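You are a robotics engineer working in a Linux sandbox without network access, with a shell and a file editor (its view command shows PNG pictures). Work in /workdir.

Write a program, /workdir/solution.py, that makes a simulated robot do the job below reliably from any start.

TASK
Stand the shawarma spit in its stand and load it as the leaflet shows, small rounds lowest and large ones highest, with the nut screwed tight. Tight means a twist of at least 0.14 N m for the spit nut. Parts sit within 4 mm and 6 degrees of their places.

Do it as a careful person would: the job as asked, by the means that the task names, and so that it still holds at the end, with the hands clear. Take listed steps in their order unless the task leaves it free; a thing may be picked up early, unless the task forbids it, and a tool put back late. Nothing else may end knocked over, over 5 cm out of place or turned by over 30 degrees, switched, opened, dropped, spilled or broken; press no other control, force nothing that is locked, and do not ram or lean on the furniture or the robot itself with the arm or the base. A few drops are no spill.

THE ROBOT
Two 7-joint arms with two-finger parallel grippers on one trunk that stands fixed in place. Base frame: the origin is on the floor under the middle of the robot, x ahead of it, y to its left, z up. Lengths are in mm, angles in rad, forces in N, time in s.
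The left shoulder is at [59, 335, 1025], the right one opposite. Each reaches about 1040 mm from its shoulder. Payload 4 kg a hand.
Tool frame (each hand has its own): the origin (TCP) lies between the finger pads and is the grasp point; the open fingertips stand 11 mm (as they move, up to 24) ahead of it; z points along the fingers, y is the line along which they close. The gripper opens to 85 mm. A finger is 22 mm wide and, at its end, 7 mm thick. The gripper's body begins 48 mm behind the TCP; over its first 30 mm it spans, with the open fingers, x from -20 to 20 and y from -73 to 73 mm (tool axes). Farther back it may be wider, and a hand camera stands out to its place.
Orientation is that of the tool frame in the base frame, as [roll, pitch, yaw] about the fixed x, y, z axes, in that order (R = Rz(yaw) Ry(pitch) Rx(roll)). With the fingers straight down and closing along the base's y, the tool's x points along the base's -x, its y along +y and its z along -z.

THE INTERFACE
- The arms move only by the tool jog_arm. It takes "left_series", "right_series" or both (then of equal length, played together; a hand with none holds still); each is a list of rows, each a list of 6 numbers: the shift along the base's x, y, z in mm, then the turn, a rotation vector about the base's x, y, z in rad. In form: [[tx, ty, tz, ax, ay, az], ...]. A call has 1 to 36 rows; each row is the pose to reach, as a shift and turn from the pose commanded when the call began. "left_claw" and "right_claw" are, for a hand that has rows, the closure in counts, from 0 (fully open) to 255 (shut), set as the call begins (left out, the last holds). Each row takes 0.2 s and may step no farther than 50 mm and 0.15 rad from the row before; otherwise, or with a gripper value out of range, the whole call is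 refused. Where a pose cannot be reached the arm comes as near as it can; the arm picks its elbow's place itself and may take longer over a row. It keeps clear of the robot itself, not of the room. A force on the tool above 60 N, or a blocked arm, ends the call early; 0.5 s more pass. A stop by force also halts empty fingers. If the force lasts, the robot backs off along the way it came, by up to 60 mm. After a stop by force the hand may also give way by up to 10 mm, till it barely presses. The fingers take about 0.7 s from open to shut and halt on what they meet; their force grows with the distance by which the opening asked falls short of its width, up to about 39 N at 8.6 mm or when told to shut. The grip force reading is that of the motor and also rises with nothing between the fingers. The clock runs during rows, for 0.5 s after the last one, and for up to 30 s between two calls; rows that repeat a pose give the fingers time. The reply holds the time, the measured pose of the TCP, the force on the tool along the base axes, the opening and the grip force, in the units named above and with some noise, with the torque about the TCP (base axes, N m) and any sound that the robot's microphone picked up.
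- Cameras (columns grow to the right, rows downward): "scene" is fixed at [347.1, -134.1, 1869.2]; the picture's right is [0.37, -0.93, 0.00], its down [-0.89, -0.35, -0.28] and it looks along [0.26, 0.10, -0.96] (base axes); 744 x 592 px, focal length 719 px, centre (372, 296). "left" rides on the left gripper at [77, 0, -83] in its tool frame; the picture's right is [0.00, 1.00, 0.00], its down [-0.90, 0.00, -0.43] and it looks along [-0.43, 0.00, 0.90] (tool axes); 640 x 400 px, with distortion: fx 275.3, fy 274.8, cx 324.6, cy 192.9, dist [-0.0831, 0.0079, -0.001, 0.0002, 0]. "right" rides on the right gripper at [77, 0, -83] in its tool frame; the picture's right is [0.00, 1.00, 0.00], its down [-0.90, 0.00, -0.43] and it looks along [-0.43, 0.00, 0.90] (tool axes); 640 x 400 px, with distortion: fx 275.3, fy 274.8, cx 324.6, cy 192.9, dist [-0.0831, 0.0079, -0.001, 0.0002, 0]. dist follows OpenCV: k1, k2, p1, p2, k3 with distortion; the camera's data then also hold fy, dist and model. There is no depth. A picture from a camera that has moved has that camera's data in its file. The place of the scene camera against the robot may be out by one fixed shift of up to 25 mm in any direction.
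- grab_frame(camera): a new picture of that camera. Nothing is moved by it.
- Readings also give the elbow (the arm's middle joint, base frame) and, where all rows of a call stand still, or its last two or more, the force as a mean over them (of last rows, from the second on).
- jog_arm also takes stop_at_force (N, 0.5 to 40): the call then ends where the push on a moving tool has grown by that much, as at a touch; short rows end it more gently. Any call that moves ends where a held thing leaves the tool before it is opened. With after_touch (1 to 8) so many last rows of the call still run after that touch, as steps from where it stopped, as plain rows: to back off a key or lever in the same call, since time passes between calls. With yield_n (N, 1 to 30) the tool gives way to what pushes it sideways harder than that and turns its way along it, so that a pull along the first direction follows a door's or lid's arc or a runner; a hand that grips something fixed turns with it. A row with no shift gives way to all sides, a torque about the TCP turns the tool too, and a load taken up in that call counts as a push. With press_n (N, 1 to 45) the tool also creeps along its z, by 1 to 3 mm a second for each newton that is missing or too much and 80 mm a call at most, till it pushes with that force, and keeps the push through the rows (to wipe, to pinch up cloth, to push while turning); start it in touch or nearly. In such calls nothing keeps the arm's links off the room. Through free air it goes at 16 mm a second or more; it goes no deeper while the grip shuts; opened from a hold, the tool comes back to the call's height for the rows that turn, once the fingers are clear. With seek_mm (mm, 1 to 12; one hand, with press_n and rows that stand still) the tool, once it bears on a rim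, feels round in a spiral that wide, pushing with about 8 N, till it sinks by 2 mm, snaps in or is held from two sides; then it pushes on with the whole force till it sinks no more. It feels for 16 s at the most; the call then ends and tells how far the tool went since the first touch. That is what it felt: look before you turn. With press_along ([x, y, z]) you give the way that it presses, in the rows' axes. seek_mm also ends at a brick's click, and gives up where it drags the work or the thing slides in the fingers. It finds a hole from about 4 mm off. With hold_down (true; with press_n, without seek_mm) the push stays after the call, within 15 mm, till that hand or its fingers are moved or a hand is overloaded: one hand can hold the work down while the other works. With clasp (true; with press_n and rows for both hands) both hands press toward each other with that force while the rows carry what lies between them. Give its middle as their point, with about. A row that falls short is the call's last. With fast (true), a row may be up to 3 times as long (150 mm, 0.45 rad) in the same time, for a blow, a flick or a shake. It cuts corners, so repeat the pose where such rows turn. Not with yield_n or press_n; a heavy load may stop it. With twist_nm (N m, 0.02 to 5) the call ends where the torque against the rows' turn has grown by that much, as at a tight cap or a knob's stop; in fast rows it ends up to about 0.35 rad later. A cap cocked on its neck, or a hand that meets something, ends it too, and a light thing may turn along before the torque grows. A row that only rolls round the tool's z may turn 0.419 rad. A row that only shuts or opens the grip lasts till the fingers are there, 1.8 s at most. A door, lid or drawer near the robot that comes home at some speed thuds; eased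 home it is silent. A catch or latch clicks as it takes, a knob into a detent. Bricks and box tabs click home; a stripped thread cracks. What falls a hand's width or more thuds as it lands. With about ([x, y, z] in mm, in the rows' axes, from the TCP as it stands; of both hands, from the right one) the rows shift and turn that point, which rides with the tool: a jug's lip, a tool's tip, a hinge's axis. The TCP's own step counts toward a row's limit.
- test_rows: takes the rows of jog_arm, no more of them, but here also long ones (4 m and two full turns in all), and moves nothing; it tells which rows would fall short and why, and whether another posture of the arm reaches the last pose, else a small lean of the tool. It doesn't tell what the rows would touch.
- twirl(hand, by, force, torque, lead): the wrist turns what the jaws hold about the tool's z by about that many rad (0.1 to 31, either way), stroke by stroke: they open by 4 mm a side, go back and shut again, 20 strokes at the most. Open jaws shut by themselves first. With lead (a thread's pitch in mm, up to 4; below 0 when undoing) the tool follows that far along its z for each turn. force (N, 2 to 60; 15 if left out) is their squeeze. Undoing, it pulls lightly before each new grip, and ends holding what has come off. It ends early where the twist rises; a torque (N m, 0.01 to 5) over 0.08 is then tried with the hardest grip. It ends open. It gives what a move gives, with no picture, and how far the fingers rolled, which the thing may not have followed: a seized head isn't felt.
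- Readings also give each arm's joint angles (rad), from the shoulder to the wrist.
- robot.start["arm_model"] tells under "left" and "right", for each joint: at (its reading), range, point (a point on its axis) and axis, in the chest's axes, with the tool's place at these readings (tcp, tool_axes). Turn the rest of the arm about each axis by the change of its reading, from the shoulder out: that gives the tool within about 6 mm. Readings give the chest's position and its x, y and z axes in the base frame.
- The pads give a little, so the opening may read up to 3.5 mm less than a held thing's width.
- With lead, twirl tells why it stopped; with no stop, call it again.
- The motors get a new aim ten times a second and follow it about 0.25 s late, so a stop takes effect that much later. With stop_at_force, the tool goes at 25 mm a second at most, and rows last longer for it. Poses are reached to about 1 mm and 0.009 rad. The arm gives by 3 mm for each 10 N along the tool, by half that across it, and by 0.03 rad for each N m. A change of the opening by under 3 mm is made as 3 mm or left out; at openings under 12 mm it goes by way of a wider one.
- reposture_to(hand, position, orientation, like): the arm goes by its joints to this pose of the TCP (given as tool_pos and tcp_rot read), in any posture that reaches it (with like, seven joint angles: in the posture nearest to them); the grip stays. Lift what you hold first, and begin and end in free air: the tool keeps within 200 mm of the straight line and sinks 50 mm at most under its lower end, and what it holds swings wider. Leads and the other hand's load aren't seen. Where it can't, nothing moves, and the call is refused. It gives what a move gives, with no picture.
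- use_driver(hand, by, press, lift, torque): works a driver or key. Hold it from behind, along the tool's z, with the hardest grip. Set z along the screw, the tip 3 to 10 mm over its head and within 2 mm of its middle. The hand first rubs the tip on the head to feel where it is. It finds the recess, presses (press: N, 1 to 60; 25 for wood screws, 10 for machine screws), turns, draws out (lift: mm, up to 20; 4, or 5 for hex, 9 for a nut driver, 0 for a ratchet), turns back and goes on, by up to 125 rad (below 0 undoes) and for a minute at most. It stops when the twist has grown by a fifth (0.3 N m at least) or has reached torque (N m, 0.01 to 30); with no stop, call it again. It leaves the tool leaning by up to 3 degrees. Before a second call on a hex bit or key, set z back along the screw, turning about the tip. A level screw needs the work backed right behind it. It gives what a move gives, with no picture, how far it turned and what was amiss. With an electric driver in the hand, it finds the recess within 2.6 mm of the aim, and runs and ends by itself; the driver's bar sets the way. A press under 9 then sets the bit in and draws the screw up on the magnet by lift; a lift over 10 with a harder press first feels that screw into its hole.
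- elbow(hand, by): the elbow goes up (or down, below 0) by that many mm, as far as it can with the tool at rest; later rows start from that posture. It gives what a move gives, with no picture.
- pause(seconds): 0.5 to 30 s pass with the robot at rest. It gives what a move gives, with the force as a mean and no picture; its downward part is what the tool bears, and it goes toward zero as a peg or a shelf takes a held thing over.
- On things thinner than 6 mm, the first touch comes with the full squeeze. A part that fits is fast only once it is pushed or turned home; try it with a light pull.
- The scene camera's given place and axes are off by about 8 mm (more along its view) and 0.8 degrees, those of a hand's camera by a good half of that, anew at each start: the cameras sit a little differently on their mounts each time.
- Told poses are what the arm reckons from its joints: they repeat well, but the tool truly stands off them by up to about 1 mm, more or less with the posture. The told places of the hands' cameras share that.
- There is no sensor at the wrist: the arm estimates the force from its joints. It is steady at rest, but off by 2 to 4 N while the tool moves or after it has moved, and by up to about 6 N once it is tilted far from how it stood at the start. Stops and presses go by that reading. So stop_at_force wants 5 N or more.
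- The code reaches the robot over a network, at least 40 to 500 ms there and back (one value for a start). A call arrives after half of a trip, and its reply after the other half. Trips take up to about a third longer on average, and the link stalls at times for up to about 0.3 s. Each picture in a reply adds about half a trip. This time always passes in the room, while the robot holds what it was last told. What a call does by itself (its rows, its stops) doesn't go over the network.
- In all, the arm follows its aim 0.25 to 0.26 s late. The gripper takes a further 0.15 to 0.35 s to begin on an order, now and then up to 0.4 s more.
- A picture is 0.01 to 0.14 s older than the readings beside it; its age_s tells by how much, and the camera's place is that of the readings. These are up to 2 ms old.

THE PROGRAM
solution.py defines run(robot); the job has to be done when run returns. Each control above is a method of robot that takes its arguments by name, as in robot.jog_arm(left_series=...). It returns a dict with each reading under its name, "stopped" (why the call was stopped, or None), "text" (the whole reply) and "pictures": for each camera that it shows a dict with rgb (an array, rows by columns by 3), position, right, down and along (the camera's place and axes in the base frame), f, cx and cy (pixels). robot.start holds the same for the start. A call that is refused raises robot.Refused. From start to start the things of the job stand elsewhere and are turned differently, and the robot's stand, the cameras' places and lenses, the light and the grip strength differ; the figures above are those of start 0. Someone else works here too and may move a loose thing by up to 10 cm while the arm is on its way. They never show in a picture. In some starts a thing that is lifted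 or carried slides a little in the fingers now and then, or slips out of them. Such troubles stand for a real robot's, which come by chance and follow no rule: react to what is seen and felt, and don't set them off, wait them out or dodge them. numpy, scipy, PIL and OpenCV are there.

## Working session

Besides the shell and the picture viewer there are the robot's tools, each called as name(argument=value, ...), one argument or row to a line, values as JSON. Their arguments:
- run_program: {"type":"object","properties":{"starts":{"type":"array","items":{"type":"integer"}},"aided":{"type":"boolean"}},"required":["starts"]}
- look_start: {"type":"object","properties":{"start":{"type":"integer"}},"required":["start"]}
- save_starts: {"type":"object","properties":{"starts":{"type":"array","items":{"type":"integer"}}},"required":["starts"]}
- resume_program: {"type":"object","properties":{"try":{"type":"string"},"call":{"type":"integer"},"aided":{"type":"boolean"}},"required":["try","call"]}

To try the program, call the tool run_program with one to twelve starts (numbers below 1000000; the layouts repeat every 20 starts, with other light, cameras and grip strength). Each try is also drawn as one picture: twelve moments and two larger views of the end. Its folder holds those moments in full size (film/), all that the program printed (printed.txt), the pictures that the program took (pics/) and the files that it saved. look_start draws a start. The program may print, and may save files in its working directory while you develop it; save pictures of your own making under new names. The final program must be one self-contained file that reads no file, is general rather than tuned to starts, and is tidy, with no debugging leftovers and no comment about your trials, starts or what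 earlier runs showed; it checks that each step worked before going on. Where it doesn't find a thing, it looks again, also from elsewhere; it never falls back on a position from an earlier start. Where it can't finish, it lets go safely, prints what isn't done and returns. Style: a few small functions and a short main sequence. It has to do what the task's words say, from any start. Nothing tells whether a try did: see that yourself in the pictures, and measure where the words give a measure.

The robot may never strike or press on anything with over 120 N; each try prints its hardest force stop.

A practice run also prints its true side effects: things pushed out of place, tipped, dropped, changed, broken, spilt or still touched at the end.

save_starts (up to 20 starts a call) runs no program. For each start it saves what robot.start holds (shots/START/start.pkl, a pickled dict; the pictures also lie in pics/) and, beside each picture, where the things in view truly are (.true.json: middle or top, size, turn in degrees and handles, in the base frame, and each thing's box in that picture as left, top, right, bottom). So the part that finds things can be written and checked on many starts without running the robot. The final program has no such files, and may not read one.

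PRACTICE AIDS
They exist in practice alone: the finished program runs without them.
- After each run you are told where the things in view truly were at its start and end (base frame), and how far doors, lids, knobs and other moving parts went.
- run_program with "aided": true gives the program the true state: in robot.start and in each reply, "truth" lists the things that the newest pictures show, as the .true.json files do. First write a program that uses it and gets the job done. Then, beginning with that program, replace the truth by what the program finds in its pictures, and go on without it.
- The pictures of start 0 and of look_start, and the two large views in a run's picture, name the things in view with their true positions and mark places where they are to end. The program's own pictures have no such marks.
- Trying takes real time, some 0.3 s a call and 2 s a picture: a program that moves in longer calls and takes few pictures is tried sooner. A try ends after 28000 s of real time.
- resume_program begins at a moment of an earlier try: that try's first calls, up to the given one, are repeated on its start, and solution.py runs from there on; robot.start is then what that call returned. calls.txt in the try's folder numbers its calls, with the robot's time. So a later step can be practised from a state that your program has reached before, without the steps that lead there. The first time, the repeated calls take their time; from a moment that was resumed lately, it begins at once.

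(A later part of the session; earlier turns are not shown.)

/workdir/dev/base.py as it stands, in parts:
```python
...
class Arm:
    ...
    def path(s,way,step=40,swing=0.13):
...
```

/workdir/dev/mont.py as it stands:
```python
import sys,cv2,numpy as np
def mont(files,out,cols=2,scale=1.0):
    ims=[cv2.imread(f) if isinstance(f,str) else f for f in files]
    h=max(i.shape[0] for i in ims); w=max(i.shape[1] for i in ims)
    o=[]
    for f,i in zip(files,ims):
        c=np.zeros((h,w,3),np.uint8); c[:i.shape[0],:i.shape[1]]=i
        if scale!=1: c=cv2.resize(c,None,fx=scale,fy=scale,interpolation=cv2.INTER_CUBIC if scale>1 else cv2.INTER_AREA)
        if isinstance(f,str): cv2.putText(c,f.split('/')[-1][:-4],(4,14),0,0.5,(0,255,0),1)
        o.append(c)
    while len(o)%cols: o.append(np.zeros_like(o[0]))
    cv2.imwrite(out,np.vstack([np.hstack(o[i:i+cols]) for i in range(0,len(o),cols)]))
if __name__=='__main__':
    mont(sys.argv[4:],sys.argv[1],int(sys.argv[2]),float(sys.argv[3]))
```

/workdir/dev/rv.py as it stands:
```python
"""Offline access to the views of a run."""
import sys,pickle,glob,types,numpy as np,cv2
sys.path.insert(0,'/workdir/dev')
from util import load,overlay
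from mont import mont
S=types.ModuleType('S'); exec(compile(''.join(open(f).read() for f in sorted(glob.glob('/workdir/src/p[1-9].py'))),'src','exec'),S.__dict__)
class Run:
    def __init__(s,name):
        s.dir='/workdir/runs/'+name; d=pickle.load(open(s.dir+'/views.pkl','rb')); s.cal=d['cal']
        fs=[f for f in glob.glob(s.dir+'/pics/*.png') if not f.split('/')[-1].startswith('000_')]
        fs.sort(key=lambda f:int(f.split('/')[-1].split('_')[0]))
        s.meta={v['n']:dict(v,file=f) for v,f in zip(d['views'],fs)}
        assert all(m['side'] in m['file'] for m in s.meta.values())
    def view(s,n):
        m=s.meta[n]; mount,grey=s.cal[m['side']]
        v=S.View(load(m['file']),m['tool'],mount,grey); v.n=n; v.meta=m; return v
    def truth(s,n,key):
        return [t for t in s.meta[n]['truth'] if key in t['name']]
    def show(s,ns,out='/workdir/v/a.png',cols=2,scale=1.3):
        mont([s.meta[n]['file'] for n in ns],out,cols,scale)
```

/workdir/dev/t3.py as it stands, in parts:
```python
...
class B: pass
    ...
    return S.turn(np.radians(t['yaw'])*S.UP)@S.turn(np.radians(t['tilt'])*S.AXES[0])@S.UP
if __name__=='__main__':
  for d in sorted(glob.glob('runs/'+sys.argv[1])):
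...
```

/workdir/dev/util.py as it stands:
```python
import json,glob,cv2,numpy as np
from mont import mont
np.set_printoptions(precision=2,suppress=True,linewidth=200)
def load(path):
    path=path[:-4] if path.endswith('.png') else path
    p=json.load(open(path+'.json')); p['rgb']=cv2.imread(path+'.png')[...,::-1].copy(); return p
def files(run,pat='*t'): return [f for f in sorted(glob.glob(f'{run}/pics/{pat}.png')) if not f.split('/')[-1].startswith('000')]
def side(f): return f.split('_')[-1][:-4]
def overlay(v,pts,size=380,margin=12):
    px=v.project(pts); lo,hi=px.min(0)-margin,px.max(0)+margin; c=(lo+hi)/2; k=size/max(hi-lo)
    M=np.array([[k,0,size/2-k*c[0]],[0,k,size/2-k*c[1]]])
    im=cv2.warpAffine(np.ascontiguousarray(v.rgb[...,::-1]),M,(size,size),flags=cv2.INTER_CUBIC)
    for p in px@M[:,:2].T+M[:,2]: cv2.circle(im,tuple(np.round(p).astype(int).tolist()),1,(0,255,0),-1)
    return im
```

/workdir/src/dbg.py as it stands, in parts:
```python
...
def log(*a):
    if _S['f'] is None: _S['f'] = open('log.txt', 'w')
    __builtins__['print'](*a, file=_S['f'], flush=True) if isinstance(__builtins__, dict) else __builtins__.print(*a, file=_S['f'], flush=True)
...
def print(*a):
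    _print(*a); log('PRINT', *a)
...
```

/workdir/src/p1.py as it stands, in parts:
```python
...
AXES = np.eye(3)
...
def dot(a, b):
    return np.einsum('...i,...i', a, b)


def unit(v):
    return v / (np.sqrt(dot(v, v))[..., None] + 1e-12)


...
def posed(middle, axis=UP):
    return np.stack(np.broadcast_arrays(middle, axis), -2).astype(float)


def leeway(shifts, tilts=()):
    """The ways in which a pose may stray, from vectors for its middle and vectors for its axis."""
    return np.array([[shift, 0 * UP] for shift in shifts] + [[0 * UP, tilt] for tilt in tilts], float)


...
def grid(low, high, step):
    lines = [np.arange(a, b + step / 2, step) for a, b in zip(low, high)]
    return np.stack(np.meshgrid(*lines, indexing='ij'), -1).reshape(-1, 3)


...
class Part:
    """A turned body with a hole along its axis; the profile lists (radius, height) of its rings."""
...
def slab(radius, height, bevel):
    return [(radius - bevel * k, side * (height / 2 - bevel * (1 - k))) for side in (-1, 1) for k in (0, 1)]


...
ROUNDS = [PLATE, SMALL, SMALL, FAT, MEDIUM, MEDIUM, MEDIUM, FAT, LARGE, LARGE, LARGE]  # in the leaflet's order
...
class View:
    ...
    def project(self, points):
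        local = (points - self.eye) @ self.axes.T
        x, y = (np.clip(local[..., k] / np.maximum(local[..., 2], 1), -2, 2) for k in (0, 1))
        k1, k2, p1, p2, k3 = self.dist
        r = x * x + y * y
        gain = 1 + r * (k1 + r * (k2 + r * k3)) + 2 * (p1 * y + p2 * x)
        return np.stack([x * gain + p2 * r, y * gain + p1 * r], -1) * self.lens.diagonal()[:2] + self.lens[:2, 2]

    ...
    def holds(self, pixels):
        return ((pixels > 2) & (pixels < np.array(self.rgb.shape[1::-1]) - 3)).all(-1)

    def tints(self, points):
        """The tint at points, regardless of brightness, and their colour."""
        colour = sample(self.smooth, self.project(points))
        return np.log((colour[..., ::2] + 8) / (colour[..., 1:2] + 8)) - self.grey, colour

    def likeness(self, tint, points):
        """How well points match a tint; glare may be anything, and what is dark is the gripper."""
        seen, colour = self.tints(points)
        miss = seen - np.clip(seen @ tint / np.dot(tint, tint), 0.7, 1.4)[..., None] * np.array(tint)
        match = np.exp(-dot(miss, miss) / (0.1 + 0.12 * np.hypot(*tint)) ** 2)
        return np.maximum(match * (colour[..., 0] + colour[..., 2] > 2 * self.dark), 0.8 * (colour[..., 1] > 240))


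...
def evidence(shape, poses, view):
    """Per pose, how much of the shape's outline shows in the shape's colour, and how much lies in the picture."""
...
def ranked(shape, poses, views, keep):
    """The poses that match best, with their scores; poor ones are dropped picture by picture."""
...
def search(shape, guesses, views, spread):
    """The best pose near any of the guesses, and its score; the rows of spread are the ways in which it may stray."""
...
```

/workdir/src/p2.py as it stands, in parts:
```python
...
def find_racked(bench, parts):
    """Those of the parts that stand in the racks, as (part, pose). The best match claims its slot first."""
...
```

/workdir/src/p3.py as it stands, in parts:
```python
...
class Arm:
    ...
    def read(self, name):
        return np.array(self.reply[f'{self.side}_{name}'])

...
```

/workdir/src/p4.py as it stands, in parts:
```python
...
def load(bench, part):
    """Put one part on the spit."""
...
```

View /workdir/v/a.png

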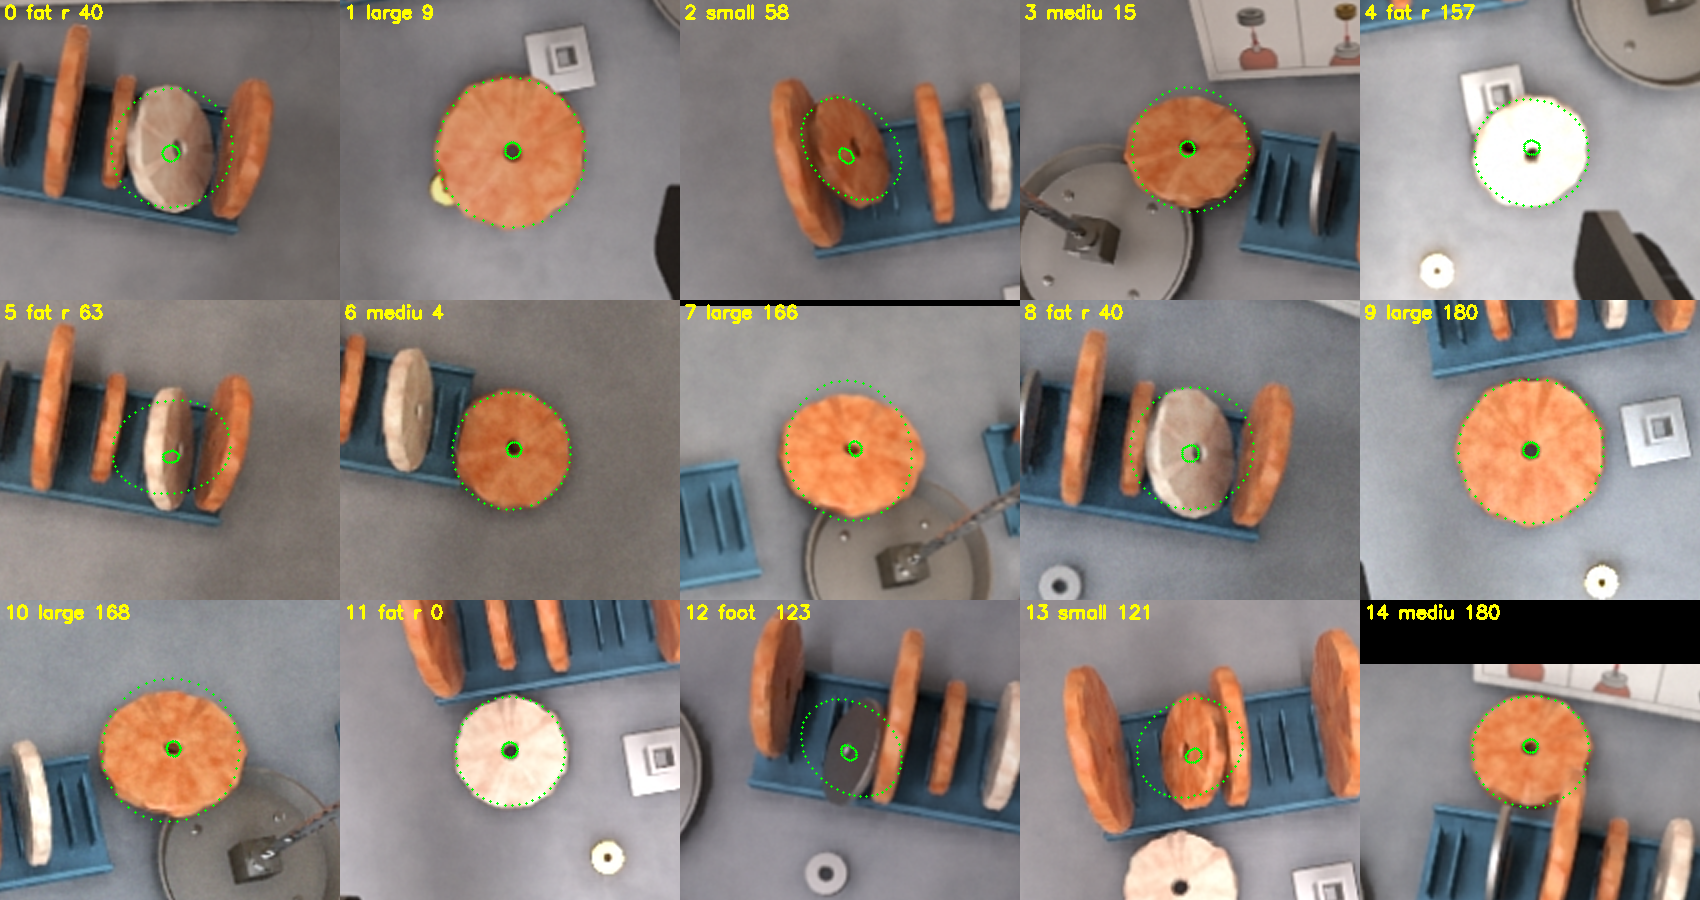

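View /workdir/v/b.png

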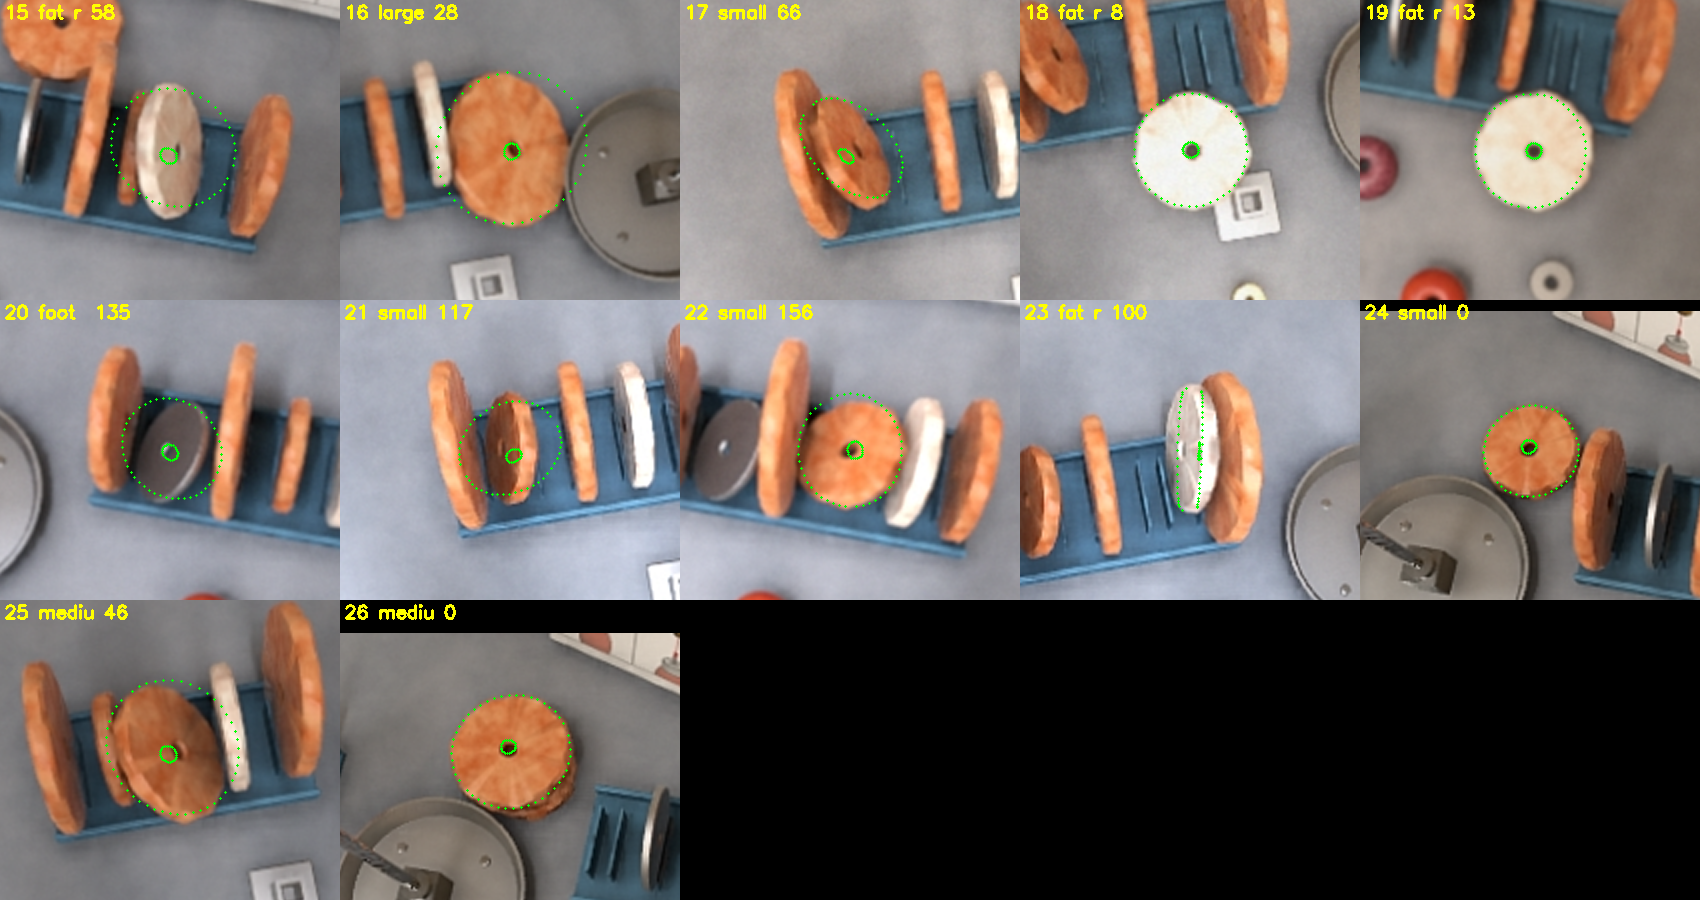

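```bash
cd /workdir && for d in 5 7 8; do grep -E -A3 "^mid|   mid" runs/013_start$d/log.txt | cut -c1-260; done; ls runs/013_start5/pics | head -30; python3 - <<'E'
import pickle
s=pickle.load(open('/workdir/shots/0/start.pkl','rb'))
print(s['arm_model']['left'])
E
```

```text
mid l 56.4 [ 607.9   27.  1019.9] e [-0.2 -0.3 -0.1] F [2.1, 1.2, -1.8] M [-0.13, 0.16, -0.23] w 46.5 7.3 [-0.36  0.65 -1.05  1.71  0.5   0.36 -0.05] [ 292  426 1363]
   mid ([589.0, -1.0, 999.0], 0, -138.0)
STOPPED reach
take r 65.3 [550.7 -39.2 999.3] e [-0.1 -0.   0.3] F [-0.9, 1.7, 2.4] M [-0.28, 0.06, -0.19] w 27.7 0.7 [-0.23  0.78 -0.77  2.39  0.21 -1.1  -0.68] [ 342 -403 1329]
STOPPED stopped in row 1 (left hand): the held thing left the tool; the commanded pose is now the 
--
mid l 139.4 [ 612.2   29.9 1024.8] e [ 0.1  1.2 -0.2] F [1.2, 0.6, -2.5] M [-0.12, -0.18, -0.06] w 55.2 4.9 [-0.23  0.53 -0.85  1.74  0.41  0.29  0.04] [ 263  384 1389]
   mid ([591.0, 2.0, 1000.0], 1, -140.0)
STOPPED reach
STOPPED stopped in row 12 (left hand): the held thing left the tool; the commanded pose is now the
take r 148.4 [ 545.9  -43.3 1000.1] e [0. 0. 0.] F [-0.4, 1.3, 1.9] M [-0.31, 0.15, 0.0] w 28.3 0.7 [-0.39  0.93 -1.07  2.4   0.05 -1.06 -0.35] [ 365 -465 1282]
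mid l 61.1 [ 603.7   24.5 1022.2] e [-0.1 -0.4  0.1] F [-0.3, 1.0, -1.2] M [-0.34, 0.13, -0.25] w 35.9 6.0 [-0.36  0.65 -1.06  1.72  0.51  0.36 -0.06] [ 291  427 1362]
   mid ([589.0, 0.0, 998.0], 4, -139.0)
STOPPED reach
STOPPED stopped in row 12 (left hand): the held thing left the tool; the commanded pose is now the
take r 70.7 [558.4 -31.3 998.1] e [0. 0. 0.] F [0.0, 0.7, 2.9] M [-0.12, 0.41, 0.2] w 28.1 0.1 [-0.24  0.82 -0.8   2.36  0.23 -1.09 -0.7 ] [ 352 -409 1315] heard: thud
--
mid l 127.4 [ 618.8   35.5 1069.5] e [-1.   0.2 -1. ] F [-0.8, 2.5, -0.6] M [-0.36, 0.07, -0.07] w 39.3 0.1 [-0.3   0.53 -0.91  1.59  0.13  0.49  0.23] [ 256  399 1390]
   mid ([765.0, 191.0, 794.0], 95, 90.0)
mid r 58.1 [ 669.7  -41.8 1086. ] e [ 0.1  0.1 -0.7] F [1.7, 2.4, 1.0] M [-0.27, -0.1, -0.44] w 31.5 0.1 [-0.44  0.81 -1.29  1.44  0.66  0.62 -0.07] [ 327 -466 1320]
   mid ([590.0, -448.0, 782.0], 90, 165.0)
laid r 83.9 [ 579.5 -270.7 1079.4] e [-0.5 -0.7 -0.6] F [1.9, 2.9, -1.3] M [0.16, -0.47, -0.44] w 85.1 0.0 [-1.01  0.23 -1.1   2.29  0.2  -0.36  0.08] [  99 -411 1436]
large lies ([439.0, -369.0, 747.0], 180, 135.0)
in r 89.3 [ 464.5 -400.5  764.3] e [-0.2 -0.2  0.3] F [0.9, 2.2, 5.2] M [-0.6, -0.19, -0.17] w 69.2 0.1
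--
mid r 98.1 [ 612.1  -28.2 1020.1] e [-0.6  0.1 -0.4] F [1.0, 2.2, 0.0] M [-0.52, -0.22, -0.43] w 55.7 2.7 [-0.36  0.67 -1.07  1.69  0.55  0.39 -0.08] [ 298 -430 1356]
   mid ([590.0, 1.0, 1001.0], 180, 134.0)
STOPPED reach
STOPPED stopped in row 12 (right hand): the held thing left the tool; the commanded pose is now th
take l 106.1 [ 544.1   46.7 1000.6] e [0. 0. 0.] F [-2.1, 3.4, -2.6] M [-0.13, -0.02, -0.27] w 28.3 0.0 [-0.36  0.85 -0.97  2.41  0.12 -1.06 -0.47] [ 351  447 1305] heard: thud
000_left.json
000_left.png
000_right.json
000_right.png
000_scene.json
000_scene.png
007_scene.json
007_scene.png
021_scene.json
021_scene.png
023_left.json
023_left.png
026_left.json
026_left.png
033_right.json
033_right.png
036_right.json
036_right.png
039_left.json
039_left.png
043_left.json
043_left.png
064_scene.json
064_scene.png
066_left.json
066_left.png
068_left.json
068_left.png
074_scene.json
074_scene.png
{'at': [-0.17558, 0.31538, -0.44663, 1.55125, 0.14015, 1.30708, 2.85292], 'range': [[-3.05433, 3.05433], [-2.19911, 2.19911], [-3.05433, 3.05433], [0.03491, 2.53073], [-3.05433, 3.05433], [-2.04204, 2.04204], [-3.05433, 3.05433]], 'point': [[60.0, 330.0, -128.4], [59.1, 335.3, 0.0], [122.2, 353.0, 200.0], [184.8, 358.2, 400.9], [376.2, 294.9, 347.3], [474.2, 265.7, 319.6], [474.1, 265.7, 152.2]], 'axis': [[0.0, 0.0, -1.0], [-0.1748, 0.9846, 0.0], [0.3053, 0.0542, 0.9507], [0.2468, 0.9598, -0.134], [0.9255, -0.2744, -0.2611], [0.2845, 0.9587, 0.0009], [-0.0001, 0.001, -1.0]], 'slides': [False, False, False, False, False, False, False], 'tcp': [474.1, 265.8, 10.1], 'tool_axes': [[-1.0, -0.0002, 0.0001], [-0.0002, 1.0, 0.001], [-0.0001, 0.001, -1.0]]}
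```

```bash
cd /workdir && cat > dev/f1.py <<'E'
import sys,re,time; sys.path.insert(0,'dev')
from t3 import *
C=pickle.load(open('dev/fallen2.pkl','rb'))+pickle.load(open('dev/fallen1.pkl','rb'))
def mk(c):
    R=Run(c['run']); b=B(); b.views=[R.view(n) for n in c['ns']]
    for k in ('table','racks','socket','holder'): setattr(b,k,c[k])
    b.spit=S.posed(b.socket[0]+3*S.UP); b.top=b.socket[0,2]+6
    return b
def part_of(t): return [p for p in S.ROUNDS if p.name.split()[0] in t['name']][0]
if __name__=='__main__':
  seen=set()
  for c in C[:27]:
    if (c['run'],c['ns'][0]) in seen: continue
    seen.add((c['run'],c['ns'][0])); b=mk(c); F=S.find_racked(b,S.ROUNDS); out=[]
    for part,pose in F:
        t=min(c['all'],key=lambda t:np.linalg.norm(pose[0]-t['centre'])); e=np.linalg.norm(pose[0]-t['centre'])
        ok=e<9 and part.name.split()[0] in t['name'] and abs(t['tilt']-90)<9
        s=S.ranked(part,pose[None],b.views,1)[1][0]
        out.append(f"{part.name[0]}{s:.2f}{'' if ok else '!'}")
    print(c['run'],*out)
  t0=time.time(); S.evidence(S.MEDIUM,np.repeat(F[0][1][None],2000,0),b.views[0]); print(time.time()-t0)
E
python3 dev/f1.py
```

```text
029_start11 s0.54 l0.52 m0.49 m0.50 l0.47 f0.46 s0.43 m0.41 f0.20
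029_start11 l0.51 m0.50 m0.50 f0.46 s0.42 l0.43 f0.26
029_start12 l0.56 s0.54 s0.53 l0.50 m0.48 m0.46 l0.42 m0.42 f0.27! f0.21
029_start12 l0.56 m0.54 s0.54 s0.53 l0.43 m0.41 f0.32! f0.21
029_start13 l0.55 m0.53 s0.52 l0.50 m0.44 m0.44 s0.43 f0.33 f0.21
029_start13 l0.53 m0.52 s0.52 m0.45 m0.44 f0.44 s0.43 f0.24
029_start14 l0.56 f0.53 s0.56 l0.52 s0.52 m0.47 m0.47 m0.44 l0.44 f0.25
029_start14 f0.53 l0.52 l0.47 s0.45 m0.46 l0.46 m0.44 m0.41 s0.25! f0.21!
029_start15 f0.53 s0.51 s0.47 l0.46 m0.47 l0.44 l0.43 m0.43 f0.33 f0.26
029_start15 s0.51 m0.49 l0.45 m0.45 l0.44 f0.37 s0.28 f0.22! m0.21! f0.28
029_start16 l0.54 f0.50 s0.52 m0.50 m0.43 l0.44 l0.42 m0.41 f0.34 f0.20
029_start16 m0.56 s0.53 l0.54 m0.48 l0.48 m0.42 l0.42 f0.21
029_start2 l0.58 f0.52 s0.53 l0.47 m0.47 m0.46 m0.44 l0.43 f0.34 s0.30!
029_start2 m0.50 f0.46 l0.43 l0.45 m0.46 m0.42 f0.40! l0.38 s0.34!
029_start9 f0.57 l0.57 s0.50 m0.50 l0.49 l0.46 m0.45 m0.41 f0.34 f0.22
029_start9 f0.56 l0.58 l0.49 l0.46 s0.45 m0.44 f0.37 m0.19! f0.27
0.014478206634521484
```

```bash
cd /workdir && cat > dev/f2.py <<'E'
import sys,re,time; sys.path.insert(0,'dev')
from f1 import *
from rv import S
globals().update({k:v for k,v in S.__dict__.items() if not k.startswith('__') and k not in ('run',)})
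def clearance(points, bodies):
    gaps = []
    for radius, height, (middle, axis) in bodies:
        along = (points - middle) @ axis
        across = np.sqrt(abs(dot(points - middle, points - middle) - along ** 2))
        gaps.append(np.maximum(abs(along) - height / 2, across - radius))
    return np.min(gaps, 0)
def find_fallen(bench, part, others, N=300000):
    random = np.random.default_rng(0)
    spots = grid((380, -620, bench.table + part.height / 2), (960, 620, bench.table + part.radius + 30), 5)
    rows = spots.reshape(-1, len(np.unique(spots[:, 2])), 3)
    seen = np.sum([view.holds(view.project(rows)) for view in bench.views], 0)
    like = np.sum([view.likeness(part.tint, rows) * view.holds(view.project(rows)) for view in bench.views], 0) / (seen + 1)
    like = cv2.blur(like.reshape(len(np.unique(spots[:, 0])), -1, rows.shape[1]), (5, 5)).ravel()
    bodies = [(p.radius, p.height, pose) for p, pose in others]
    free = clearance(spots, bodies) > 4
    best = np.argsort(-like * free)[:12000]
    cands = spots[best]
    mid = cands[random.integers(len(cands), size=N)] + random.uniform(-2.5, 2.5, (N, 3))
    ax = unit(random.normal(size=(N, 3)) * [1, 1, 1.5])
    lift = mid[:, 2] - bench.table - part.radius * np.hypot(ax[:, 0], ax[:, 1]) - part.height / 2 * abs(ax[:, 2])
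    g = posed(mid, ax)[(lift > -6) & (lift < 35)]
    return search(part, g, bench.views, leeway(3 * AXES, 0.07 * AXES)), cands, len(g), like[best[-1]]
if __name__=='__main__':
  res={}
  for i in range(int(sys.argv[1]),len(C),2):
    c=C[i]; b=mk(c); t=c['t']; part=part_of(t)
    others=[]
    F=find_racked(b,ROUNDS)
    for p,pose in F:
        u=min(c['all'],key=lambda t:np.linalg.norm(pose[0]-t['centre']))
        if np.linalg.norm(pose[0]-u['centre'])<9 and abs(u['tilt']-90)<9: others.append((p,pose))
    t0=time.time(); (pose,score),cands,n,thr=find_fallen(b,part,others)
    u=min(c['all'],key=lambda t:np.linalg.norm(pose[0]-t['centre']))
    print(i,part.name,t['centre'],t['tilt'],'| err',pose[0]-t['centre'],f"tilt {np.degrees(np.arccos(abs(pose[1,2]))):.0f} score {score:.2f} near {np.linalg.norm(cands-t['centre'],axis=1).min():.0f} n {n} thr {thr:.2f} {time.time()-t0:.0f}s",'' if u is t else ('OTHER',u['name'],u['tilt']),flush=True)
E
export OMP_NUM_THREADS=1 OPENBLAS_NUM_THREADS=1; (python3 dev/f2.py 0 > v/o0.txt &  python3 dev/f2.py 1 > v/o1.txt; wait); sort -n v/o0.txt v/o1.txt
```

```text
0 fat round [753.0, -327.0, 793.0] 40 | err [0.  0.2 3.5] tilt 39 score 0.53 near 4 n 157511 thr 0.62 5s 
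1 large round [555.0, 227.0, 756.0] 9 | err [-0.2  1.3  0.7] tilt 7 score 0.69 near 2 n 117042 thr 0.48 5s 
2 small round [773.0, 305.0, 801.0] 58 | err [-2.  -1.1  1.7] tilt 60 score 0.54 near 2 n 155132 thr 0.56 5s 
3 medium round [783.0, -69.0, 760.0] 15 | err [-0.3  0.7  0.5] tilt 13 score 0.73 near 3 n 127795 thr 0.58 5s 
4 fat round [573.0, 153.0, 764.0] 157 | err [-0.8  1.2 -0.4] tilt 19 score 0.63 near 4 n 149718 thr 0.60 5s 
5 fat round [751.0, -340.0, 791.0] 63 | err [-178.8  494.2  -27.4] tilt 19 score 0.63 near 13 n 149718 thr 0.60 5s ('OTHER', 'fat round', 157)
6 medium round [748.0, -444.0, 750.0] 4 | err [0.2 2.2 3.5] tilt 5 score 0.68 near 3 n 133181 thr 0.51 5s 
7 large round [802.0, 23.0, 761.0] 166 | err [-1.5  1.   0.1] tilt 12 score 0.78 near 3 n 112851 thr 0.53 4s 
8 fat round [755.0, -327.0, 793.0] 40 | err [-2.6 -0.9  2.2] tilt 40 score 0.51 near 4 n 158555 thr 0.60 5s 
9 large round [627.0, 281.0, 747.0] 180 | err [-0.7  1.   0.9] tilt 3 score 0.75 near 2 n 121037 thr 0.49 5s 
10 large round [802.0, 52.0, 759.0] 168 | err [-175.6  230.5   -9.6] tilt 4 score 0.74 near 4 n 105547 thr 0.57 5s ('OTHER', 'large chicken round', 180)
11 fat round [653.0, 296.0, 747.0] 0 | err [-1.1  0.4  1.7] tilt 4 score 0.73 near 2 n 147085 thr 0.63 5s 
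12 foot plate [731.0, -215.0, 802.0] 123 | err [222.3 -44.8 -17.5] tilt 50 score 0.59 near 107 n 151180 thr 0.82 5s ('OTHER', 'small chicken round', 90)
13 small round [752.0, 267.0, 802.0] 121 | err [-1.2  0.4 -0.5] tilt 60 score 0.59 near 3 n 158281 thr 0.39 5s 
14 medium round [883.0, -200.0, 747.0] 180 | err [-0.6  0.3  0.3] tilt 2 score 0.74 near 2 n 145505 thr 0.43 5s 
15 fat round [756.0, -310.0, 806.0] 58 | err [-110.1  313.1  -17.9] tilt 39 score 0.30 near 12 n 155264 thr 0.61 5s ('OTHER', 'shawarma spit', 0)
16 large round [736.0, 132.0, 774.0] 28 | err [0.  1.3 0.7] tilt 27 score 0.65 near 3 n 114982 thr 0.57 5s 
17 small round [759.0, 309.0, 811.0] 66 | err [-2.5 -0.9  0.3] tilt 66 score 0.60 near 2 n 158378 thr 0.38 5s 
18 fat round [677.0, 209.0, 759.0] 8 | err [  -1.  -530.2    0.4] tilt 13 score 0.55 near 8 n 151892 thr 0.62 5s ('OTHER', 'fat round', 13)
19 fat round [676.0, -320.0, 757.0] 13 | err [ 0.  -1.2  2.4] tilt 13 score 0.55 near 1 n 151892 thr 0.62 5s 
20 foot plate [751.0, -190.0, 777.0] 135 | err [ 174.2 -152.2   -2.8] tilt 52 score 0.64 near 121 n 156875 thr 0.82 5s ('OTHER', 'fat round', 90)
21 small round [761.0, 296.0, 787.0] 117 | err [  -3.3 -680.8   24.5] tilt 77 score 0.46 near 1 n 165432 thr 0.39 6s ('OTHER', 'medium chicken round', 90)
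22 small round [760.0, -287.0, 792.0] 156 | err [-1.3 -2.4 -8.4] tilt 38 score 0.48 near 2 n 161420 thr 0.44 6s 
23 fat round [779.0, 163.0, 795.0] 100 | err [-93.2 447.3   6.8] tilt 51 score 0.35 near 7 n 170474 thr 0.62 6s ('OTHER', 'large chicken round', 90)
24 small round [818.0, -60.0, 747.0] 0 | err [-1.5  0.7 -0.3] tilt 2 score 0.75 near 2 n 163598 thr 0.40 6s 
25 medium round [746.0, 245.0, 797.0] 46 | err [  81.1 -290.6  -36.2] tilt 2 score 0.78 near 1 n 136643 thr 0.52 5s ('OTHER', 'medium chicken round', 0)
26 medium round [829.0, -46.0, 761.0] 0 | err [-1.9  0.4 -0.2] tilt 2 score 0.78 near 2 n 136643 thr 0.52 5s 
27 large round [749.0, 73.0, 766.0] 167 | err [-0.8  0.5 -1.8] tilt 11 score 0.77 near 2 n 125245 thr 0.47 5s 
28 medium round [856.0, -532.0, 747.0] 180 | err [-1.5  1.   1.6] tilt 2 score 0.74 near 3 n 143716 thr 0.42 5s 
29 large round [748.0, 90.0, 772.0] 174 | err [-0.4  2.3 -0.2] tilt 5 score 0.75 near 3 n 121816 thr 0.49 5s 
30 small round [766.0, 305.0, 801.0] 59 | err [-2.  -0.9  1.2] tilt 59 score 0.58 near 1 n 162361 thr 0.39 5s 
31 fat round [782.0, -331.0, 792.0] 129 | err [-2.6 -0.1  0.8] tilt 50 score 0.58 near 2 n 158880 thr 0.63 5s 
32 fat round [785.0, -330.0, 792.0] 127 | err [-2.1  0.2  0.5] tilt 53 score 0.58 near 1 n 162966 thr 0.62 5s 
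33 fat round [801.0, -336.0, 789.0] 141 | err [-2.2 -0.5  0.3] tilt 38 score 0.60 near 13 n 156256 thr 0.64 5s 
34 large round [840.0, 97.0, 788.0] 145 | err [  7.1 -47.5 -41.1] tilt 2 score 0.81 near 2 n 117947 thr 0.45 5s 
```

```bash
cd /workdir && python3 - <<'E'
s=open('dev/f1.py').read()
s=s.replace("    for k in ('table'","    ns=[n for n,m in R.meta.items() if m.get('where','').startswith('survey')]; b.first_views=[R.view(n) for p in zip(ns[:7],ns[7:14]) for n in p]\n    for k in ('table'")
open('dev/f1.py','w').write(s)
E
cat > dev/f2.py <<'E'
import sys,re,time; sys.path.insert(0,'dev')
from f1 import *
from rv import S
globals().update({k:v for k,v in S.__dict__.items() if not k.startswith('__') and k not in ('run',)})
def novelty(bench, part, spots):
    sums = 0
    for view, first in zip(bench.views, bench.first_views):
        change = np.abs(np.log((view.tints(spots)[1] + 20) / (first.tints(spots)[1] + 20))).max(-1)
        sums += view.holds(view.project(spots)) * np.stack([np.minimum(change / 0.15, 1) * view.likeness(part.tint, spots), 0 * change + 1])
    return sums[0] / (sums[1] + 1)
def find_fallen(bench, part, N=600000):
    random = np.random.default_rng(0)
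    spots = grid((380, -620, bench.table + part.height / 2), (960, 620, bench.table + part.radius + 30), 5)
    like = novelty(bench, part, spots.reshape(len(np.unique(spots[:, 0])), -1, 3)).ravel()
    best = np.argsort(-like)[:12000]
    cands = spots[best]
    mid = cands[random.integers(len(cands), size=N)] + random.uniform(-2.5, 2.5, (N, 3))
    ax = unit(random.normal(size=(N, 3)) * [1, 1, 1.5])
    lift = mid[:, 2] - bench.table - part.radius * np.hypot(ax[:, 0], ax[:, 1]) - part.height / 2 * abs(ax[:, 2])
    g = posed(mid, ax)[(lift > -6) & (lift < 35)]
    return search(part, g, bench.views, leeway(3 * AXES, 0.07 * AXES)), cands, len(g), like[best[-1]]
if __name__=='__main__':
  res={}
  for i in range(int(sys.argv[1]),len(C),2):
    c=C[i]; b=mk(c); t=c['t']; part=part_of(t)
    t0=time.time(); (pose,score),cands,n,thr=find_fallen(b,part)
    u=min(c['all'],key=lambda t:np.linalg.norm(pose[0]-t['centre']))
    print(i,part.name,t['centre'],t['tilt'],'| err',pose[0]-t['centre'],f"tilt {np.degrees(np.arccos(abs(pose[1,2]))):.0f} score {score:.2f} near {np.linalg.norm(cands-t['centre'],axis=1).min():.0f} n {n} thr {thr:.2f} {time.time()-t0:.0f}s",'' if u is t else ('OTHER',u['name'],u['tilt']),flush=True)
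E
export OMP_NUM_THREADS=1 OPENBLAS_NUM_THREADS=1; (python3 dev/f2.py 0 > v/o0.txt &  python3 dev/f2.py 1 > v/o1.txt; wait); sort -n v/o0.txt v/o1.txt
```

```text
0 fat round [753.0, -327.0, 793.0] 40 | err [  5.6 514.8   3.8] tilt 82 score 0.55 near 3 n 310564 thr 0.33 10s ('OTHER', 'fat round', 90)
1 large round [555.0, 227.0, 756.0] 9 | err [-0.2  1.3  0.7] tilt 7 score 0.69 near 5 n 257207 thr 0.40 9s 
2 small round [773.0, 305.0, 801.0] 58 | err [-2.1 -1.2  1.7] tilt 60 score 0.55 near 2 n 327425 thr 0.58 10s 
3 medium round [783.0, -69.0, 760.0] 15 | err [-0.4  0.7  0.5] tilt 13 score 0.73 near 4 n 276413 thr 0.61 9s 
4 fat round [573.0, 153.0, 764.0] 157 | err [-0.8  1.1 -0.4] tilt 19 score 0.63 near 4 n 309180 thr 0.29 9s 
5 fat round [751.0, -340.0, 791.0] 63 | err [-178.8  494.1  -27.4] tilt 19 score 0.63 near 1 n 309180 thr 0.29 9s ('OTHER', 'fat round', 157)
6 medium round [748.0, -444.0, 750.0] 4 | err [0.4 2.1 3. ] tilt 4 score 0.68 near 3 n 274889 thr 0.48 9s 
7 large round [802.0, 23.0, 761.0] 166 | err [-1.4  1.   0.1] tilt 12 score 0.78 near 3 n 230800 thr 0.49 8s 
8 fat round [755.0, -327.0, 793.0] 40 | err [-2.8 -0.5  2.9] tilt 40 score 0.51 near 3 n 316690 thr 0.30 10s 
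9 large round [627.0, 281.0, 747.0] 180 | err [-0.8  1.2  2.3] tilt 4 score 0.75 near 6 n 264782 thr 0.46 9s 
10 large round [802.0, 52.0, 759.0] 168 | err [-0.5 -0.2  0.2] tilt 10 score 0.80 near 4 n 223284 thr 0.58 8s 
11 fat round [653.0, 296.0, 747.0] 0 | err [-1.1  0.4  2.2] tilt 4 score 0.73 near 2 n 326307 thr 0.29 10s 
12 foot plate [731.0, -215.0, 802.0] 123 | err [-1.4 -0.3  0.7] tilt 56 score 0.43 near 4 n 318625 thr 0.38 10s 
13 small round [752.0, 267.0, 802.0] 121 | err [-0.9 -0.7  0.9] tilt 58 score 0.60 near 3 n 340323 thr 0.37 10s 
14 medium round [883.0, -200.0, 747.0] 180 | err [-0.7  0.3  0.4] tilt 2 score 0.74 near 2 n 311892 thr 0.36 10s 
15 fat round [756.0, -310.0, 806.0] 58 | err [  5.  504.1  -6.7] tilt 78 score 0.54 near 1 n 304337 thr 0.33 9s ('OTHER', 'fat round', 84)
16 large round [736.0, 132.0, 774.0] 28 | err [0.1 1.2 0.6] tilt 27 score 0.64 near 7 n 244045 thr 0.59 8s 
17 small round [759.0, 309.0, 811.0] 66 | err [-2.6 -0.9  0.1] tilt 66 score 0.60 near 2 n 339028 thr 0.26 10s 
18 fat round [677.0, 209.0, 759.0] 8 | err [  -1.  -530.2    0.3] tilt 13 score 0.55 near 3 n 305573 thr 0.34 9s ('OTHER', 'fat round', 13)
19 fat round [676.0, -320.0, 757.0] 13 | err [-0.  -1.2  2.3] tilt 13 score 0.55 near 1 n 305573 thr 0.34 9s 
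20 foot plate [751.0, -190.0, 777.0] 135 | err [ 177.7 -150.2   -7.4] tilt 53 score 0.65 near 5 n 315943 thr 0.38 9s ('OTHER', 'fat round', 90)
21 small round [761.0, 296.0, 787.0] 117 | err [ -23.4 -532.9   23. ] tilt 88 score 0.48 near 1 n 349199 thr 0.23 10s ('OTHER', 'large chicken round', 90)
22 small round [760.0, -287.0, 792.0] 156 | err [ -8.8 525.7  20.4] tilt 87 score 0.54 near 3 n 338525 thr 0.36 9s ('OTHER', 'medium chicken round', 90)
23 fat round [779.0, 163.0, 795.0] 100 | err [ -21.9 -503.3   -1.3] tilt 88 score 0.50 near 3 n 306341 thr 0.27 9s ('OTHER', 'fat round', 96)
24 small round [818.0, -60.0, 747.0] 0 | err [-1.5  0.7 -0.3] tilt 2 score 0.75 near 3 n 363219 thr 0.32 11s 
25 medium round [746.0, 245.0, 797.0] 46 | err [  81.2 -290.7  -36.3] tilt 2 score 0.77 near 4 n 295100 thr 0.49 9s ('OTHER', 'medium chicken round', 0)
26 medium round [829.0, -46.0, 761.0] 0 | err [-1.8  0.3 -0.3] tilt 2 score 0.77 near 4 n 295100 thr 0.49 9s 
27 large round [749.0, 73.0, 766.0] 167 | err [-1.4  1.9  1. ] tilt 15 score 0.77 near 5 n 273663 thr 0.46 9s 
28 medium round [856.0, -532.0, 747.0] 180 | err [-1.6  1.1  1.7] tilt 2 score 0.74 near 3 n 313597 thr 0.32 9s 
29 large round [748.0, 90.0, 772.0] 174 | err [-0.4  2.2 -0.5] tilt 5 score 0.75 near 4 n 270449 thr 0.46 8s 
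30 small round [766.0, 305.0, 801.0] 59 | err [-2.1 -1.1  1.3] tilt 60 score 0.58 near 1 n 348947 thr 0.32 10s 
31 fat round [782.0, -331.0, 792.0] 129 | err [-2.5 -0.2  0.7] tilt 50 score 0.58 near 2 n 310870 thr 0.30 9s 
32 fat round [785.0, -330.0, 792.0] 127 | err [-2.5  0.4  0.8] tilt 53 score 0.58 near 1 n 311364 thr 0.26 10s 
33 fat round [801.0, -336.0, 789.0] 141 | err [-2.3 -0.5  0.3] tilt 38 score 0.60 near 4 n 305793 thr 0.35 9s 
34 large round [840.0, 97.0, 788.0] 145 | err [  7.1 -47.4 -41.1] tilt 2 score 0.81 near 2 n 271590 thr 0.40 8s 
```

```bash
cd /workdir && cat > dev/f2.py <<'E'
import sys,re,time,copy; sys.path.insert(0,'dev')
from f1 import *
from rv import S
globals().update({k:v for k,v in S.__dict__.items() if not k.startswith('__') and k not in ('run',)})
def clearance(points, bodies):
    gaps = []
    for radius, height, (middle, axis) in bodies:
        along = (points - middle) @ axis
        across = np.sqrt(abs(dot(points - middle, points - middle) - along ** 2))
        gaps.append(np.maximum(abs(along) - height / 2, across - radius))
    return np.min(gaps, 0)
def novelty(bench, part, spots):
    sums = 0
    for view, first in zip(bench.views, bench.first_views):
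        change = np.abs(np.log((view.tints(spots)[1] + 20) / (first.tints(spots)[1] + 20))).max(-1)
        sums += view.holds(view.project(spots)) * np.stack([np.minimum(change / 0.15, 1) * view.likeness(part.tint, spots), 0 * change + 1])
    return sums[0] / (sums[1] + 1)
def find_fallen(bench, part, others, N=600000):
    random = np.random.default_rng(0)
    spots = grid((380, -620, bench.table + part.height / 2), (960, 620, bench.table + part.radius + 30), 5)
    like = novelty(bench, part, spots.reshape(len(np.unique(spots[:, 0])), -1, 3)).ravel()
    best = np.argsort(-like * (clearance(spots, [(p.radius, p.height, pose) for p, pose in others]) > 5))[:12000]
    cands = spots[best]
    mid = cands[random.integers(len(cands), size=N)] + random.uniform(-2.5, 2.5, (N, 3))
    ax = unit(random.normal(size=(N, 3)) * [1, 1, 1.5])
    lift = mid[:, 2] - bench.table - part.radius * np.hypot(ax[:, 0], ax[:, 1]) - part.height / 2 * abs(ax[:, 2])
    g = posed(mid, ax)[(lift > -6) & (lift < 35)]
    views = [copy.copy(v) for v in bench.views]
    for v, f in zip(views, bench.first_views): v.contours = v.contours - f.contours
    return search(part, g, views, leeway(3 * AXES, 0.07 * AXES)), cands, len(g), like[best[-1]]
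if __name__=='__main__':
  res={}
  for i in range(int(sys.argv[1]),len(C),2):
    c=C[i]; b=mk(c); t=c['t']; part=part_of(t)
    others=[]
    F=find_racked(b,ROUNDS)
    for p,pose in F:
        u=min(c['all'],key=lambda t:np.linalg.norm(pose[0]-t['centre']))
        if np.linalg.norm(pose[0]-u['centre'])<9 and abs(u['tilt']-90)<9: others.append((p,pose))
    for u in c['all']:
        if u is not t and u['name']==t['name'] and abs(u['tilt']-90)>9: others.append((S.Part('',S.slab(40,60,1),1,None),posed(u['centre'])))
    t0=time.time(); (pose,score),cands,n,thr=find_fallen(b,part,others)
    u=min(c['all'],key=lambda t:np.linalg.norm(pose[0]-t['centre']))
    print(i,part.name,t['centre'],t['tilt'],'| err',pose[0]-t['centre'],f"tilt {np.degrees(np.arccos(abs(pose[1,2]))):.0f} score {score:.2f} near {np.linalg.norm(cands-t['centre'],axis=1).min():.0f} n {n} thr {thr:.2f} {time.time()-t0:.0f}s",'' if u is t else ('OTHER',u['name'],u['tilt']),flush=True)
    res[i]=(pose,score,[(p.name,q) for p,q in others if p.name])
  pickle.dump(res,open(f'dev/ff{sys.argv[1]}.pkl','wb'))
E
export OMP_NUM_THREADS=1 OPENBLAS_NUM_THREADS=1; (python3 dev/f2.py 0 > v/o0.txt &  python3 dev/f2.py 1 > v/o1.txt; wait); sort -n v/o0.txt v/o1.txt
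```

```text
0 fat round [753.0, -327.0, 793.0] 40 | err [0.1 0.3 3.7] tilt 38 score 0.41 near 3 n 299555 thr 0.33 10s 
1 large round [555.0, 227.0, 756.0] 9 | err [-0.3  1.3  0.7] tilt 7 score 0.72 near 5 n 251891 thr 0.34 9s 
2 small round [773.0, 305.0, 801.0] 58 | err [   7.2 -364.1  -30.1] tilt 4 score 0.51 near 2 n 314745 thr 0.52 10s ('OTHER', 'medium chicken round', 15)
3 medium round [783.0, -69.0, 760.0] 15 | err [-0.4  0.7  0.5] tilt 13 score 0.73 near 4 n 262122 thr 0.55 9s 
4 fat round [573.0, 153.0, 764.0] 157 | err [-0.8  1.1 -0.4] tilt 19 score 0.63 near 4 n 303027 thr 0.27 10s 
5 fat round [751.0, -340.0, 791.0] 63 | err [-182.4  502.4    6.9] tilt 34 score 0.31 near 1 n 315543 thr 0.26 10s ('OTHER', 'fat round', 157)
6 medium round [748.0, -444.0, 750.0] 4 | err [ 42.2 469.2  25.5] tilt 8 score 0.57 near 3 n 272141 thr 0.45 9s ('OTHER', 'large chicken round', 166)
7 large round [802.0, 23.0, 761.0] 166 | err [-1.4  0.9  0.1] tilt 12 score 0.81 near 3 n 228370 thr 0.49 8s 
8 fat round [755.0, -327.0, 793.0] 40 | err [-2.2  0.1  2.3] tilt 39 score 0.39 near 3 n 314333 thr 0.29 9s 
9 large round [627.0, 281.0, 747.0] 180 | err [-0.7  1.3  2.2] tilt 4 score 0.74 near 2 n 251777 thr 0.36 8s 
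10 large round [802.0, 52.0, 759.0] 168 | err [-0.5 -0.5  0.2] tilt 10 score 0.76 near 4 n 257904 thr 0.49 8s 
11 fat round [653.0, 296.0, 747.0] 0 | err [-1.1  0.4  2.1] tilt 4 score 0.69 near 2 n 324474 thr 0.28 9s 
12 foot plate [731.0, -215.0, 802.0] 123 | err [-80.6 502.9 -44.4] tilt 8 score 0.37 near 4 n 317787 thr 0.38 10s ('OTHER', 'fat round', 0)
13 small round [752.0, 267.0, 802.0] 121 | err [ 3.  -1.7 -8. ] tilt 54 score 0.34 near 3 n 300958 thr 0.29 9s 
14 medium round [883.0, -200.0, 747.0] 180 | err [-0.7  0.4  0.4] tilt 2 score 0.67 near 2 n 286972 thr 0.27 9s 
15 fat round [756.0, -310.0, 806.0] 58 | err [-1.5  0.4  2.4] tilt 58 score 0.35 near 1 n 293372 thr 0.31 9s 
16 large round [736.0, 132.0, 774.0] 28 | err [0.1 1.3 0.7] tilt 27 score 0.61 near 3 n 239407 thr 0.54 8s 
17 small round [759.0, 309.0, 811.0] 66 | err [-2.  -0.1  0.3] tilt 65 score 0.46 near 2 n 301918 thr 0.21 9s 
18 fat round [677.0, 209.0, 759.0] 8 | err [-1.3  0.2  2.2] tilt 11 score 0.63 near 3 n 314093 thr 0.31 10s 
19 fat round [676.0, -320.0, 757.0] 13 | err [ 0.  -1.3  2.3] tilt 13 score 0.60 near 1 n 314550 thr 0.31 9s 
20 foot plate [751.0, -190.0, 777.0] 135 | err [-46.5 160.4  40.7] tilt 89 score 0.26 near 5 n 315991 thr 0.38 10s ('OTHER', 'shawarma spit', 0)
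21 small round [761.0, 296.0, 787.0] 117 | err [0.6 2.  3. ] tilt 61 score 0.26 near 1 n 296176 thr 0.18 9s 
22 small round [760.0, -287.0, 792.0] 156 | err [-2.4 -0.1  2.5] tilt 18 score 0.38 near 2 n 299584 thr 0.25 9s 
23 fat round [779.0, 163.0, 795.0] 100 | err [-0.3  1.4  1.9] tilt 80 score 0.34 near 3 n 297777 thr 0.25 9s 
24 small round [818.0, -60.0, 747.0] 0 | err [-1.5  0.7 -0.1] tilt 2 score 0.71 near 2 n 325088 thr 0.25 10s 
25 medium round [746.0, 245.0, 797.0] 46 | err [-1.8  0.6  0.5] tilt 44 score 0.35 near 4 n 302266 thr 0.35 10s 
26 medium round [829.0, -46.0, 761.0] 0 | err [-2.   0.4 -0.1] tilt 2 score 0.73 near 4 n 270593 thr 0.35 9s 
27 large round [749.0, 73.0, 766.0] 167 | err [-0.8  0.5 -1.7] tilt 11 score 0.79 near 3 n 253227 thr 0.38 8s 
28 medium round [856.0, -532.0, 747.0] 180 | err [-1.3  0.9  1.2] tilt 2 score 0.74 near 3 n 285749 thr 0.26 9s 
29 large round [748.0, 90.0, 772.0] 174 | err [-0.4  2.2 -0.4] tilt 5 score 0.79 near 4 n 256402 thr 0.38 8s 
30 small round [766.0, 305.0, 801.0] 59 | err [-1.1  0.2  1.1] tilt 56 score 0.45 near 1 n 303262 thr 0.25 9s 
31 fat round [782.0, -331.0, 792.0] 129 | err [-3.8  2.5  2.5] tilt 54 score 0.53 near 2 n 304644 thr 0.29 10s 
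32 fat round [785.0, -330.0, 792.0] 127 | err [-2.4  0.5  0.8] tilt 53 score 0.55 near 1 n 307684 thr 0.26 10s 
33 fat round [801.0, -336.0, 789.0] 141 | err [-2.1 -0.6  0. ] tilt 38 score 0.63 near 4 n 302503 thr 0.35 10s 
34 large round [840.0, 97.0, 788.0] 145 | err [  7.1 -47.5 -41.1] tilt 2 score 0.79 near 2 n 264069 thr 0.34 9s 
```

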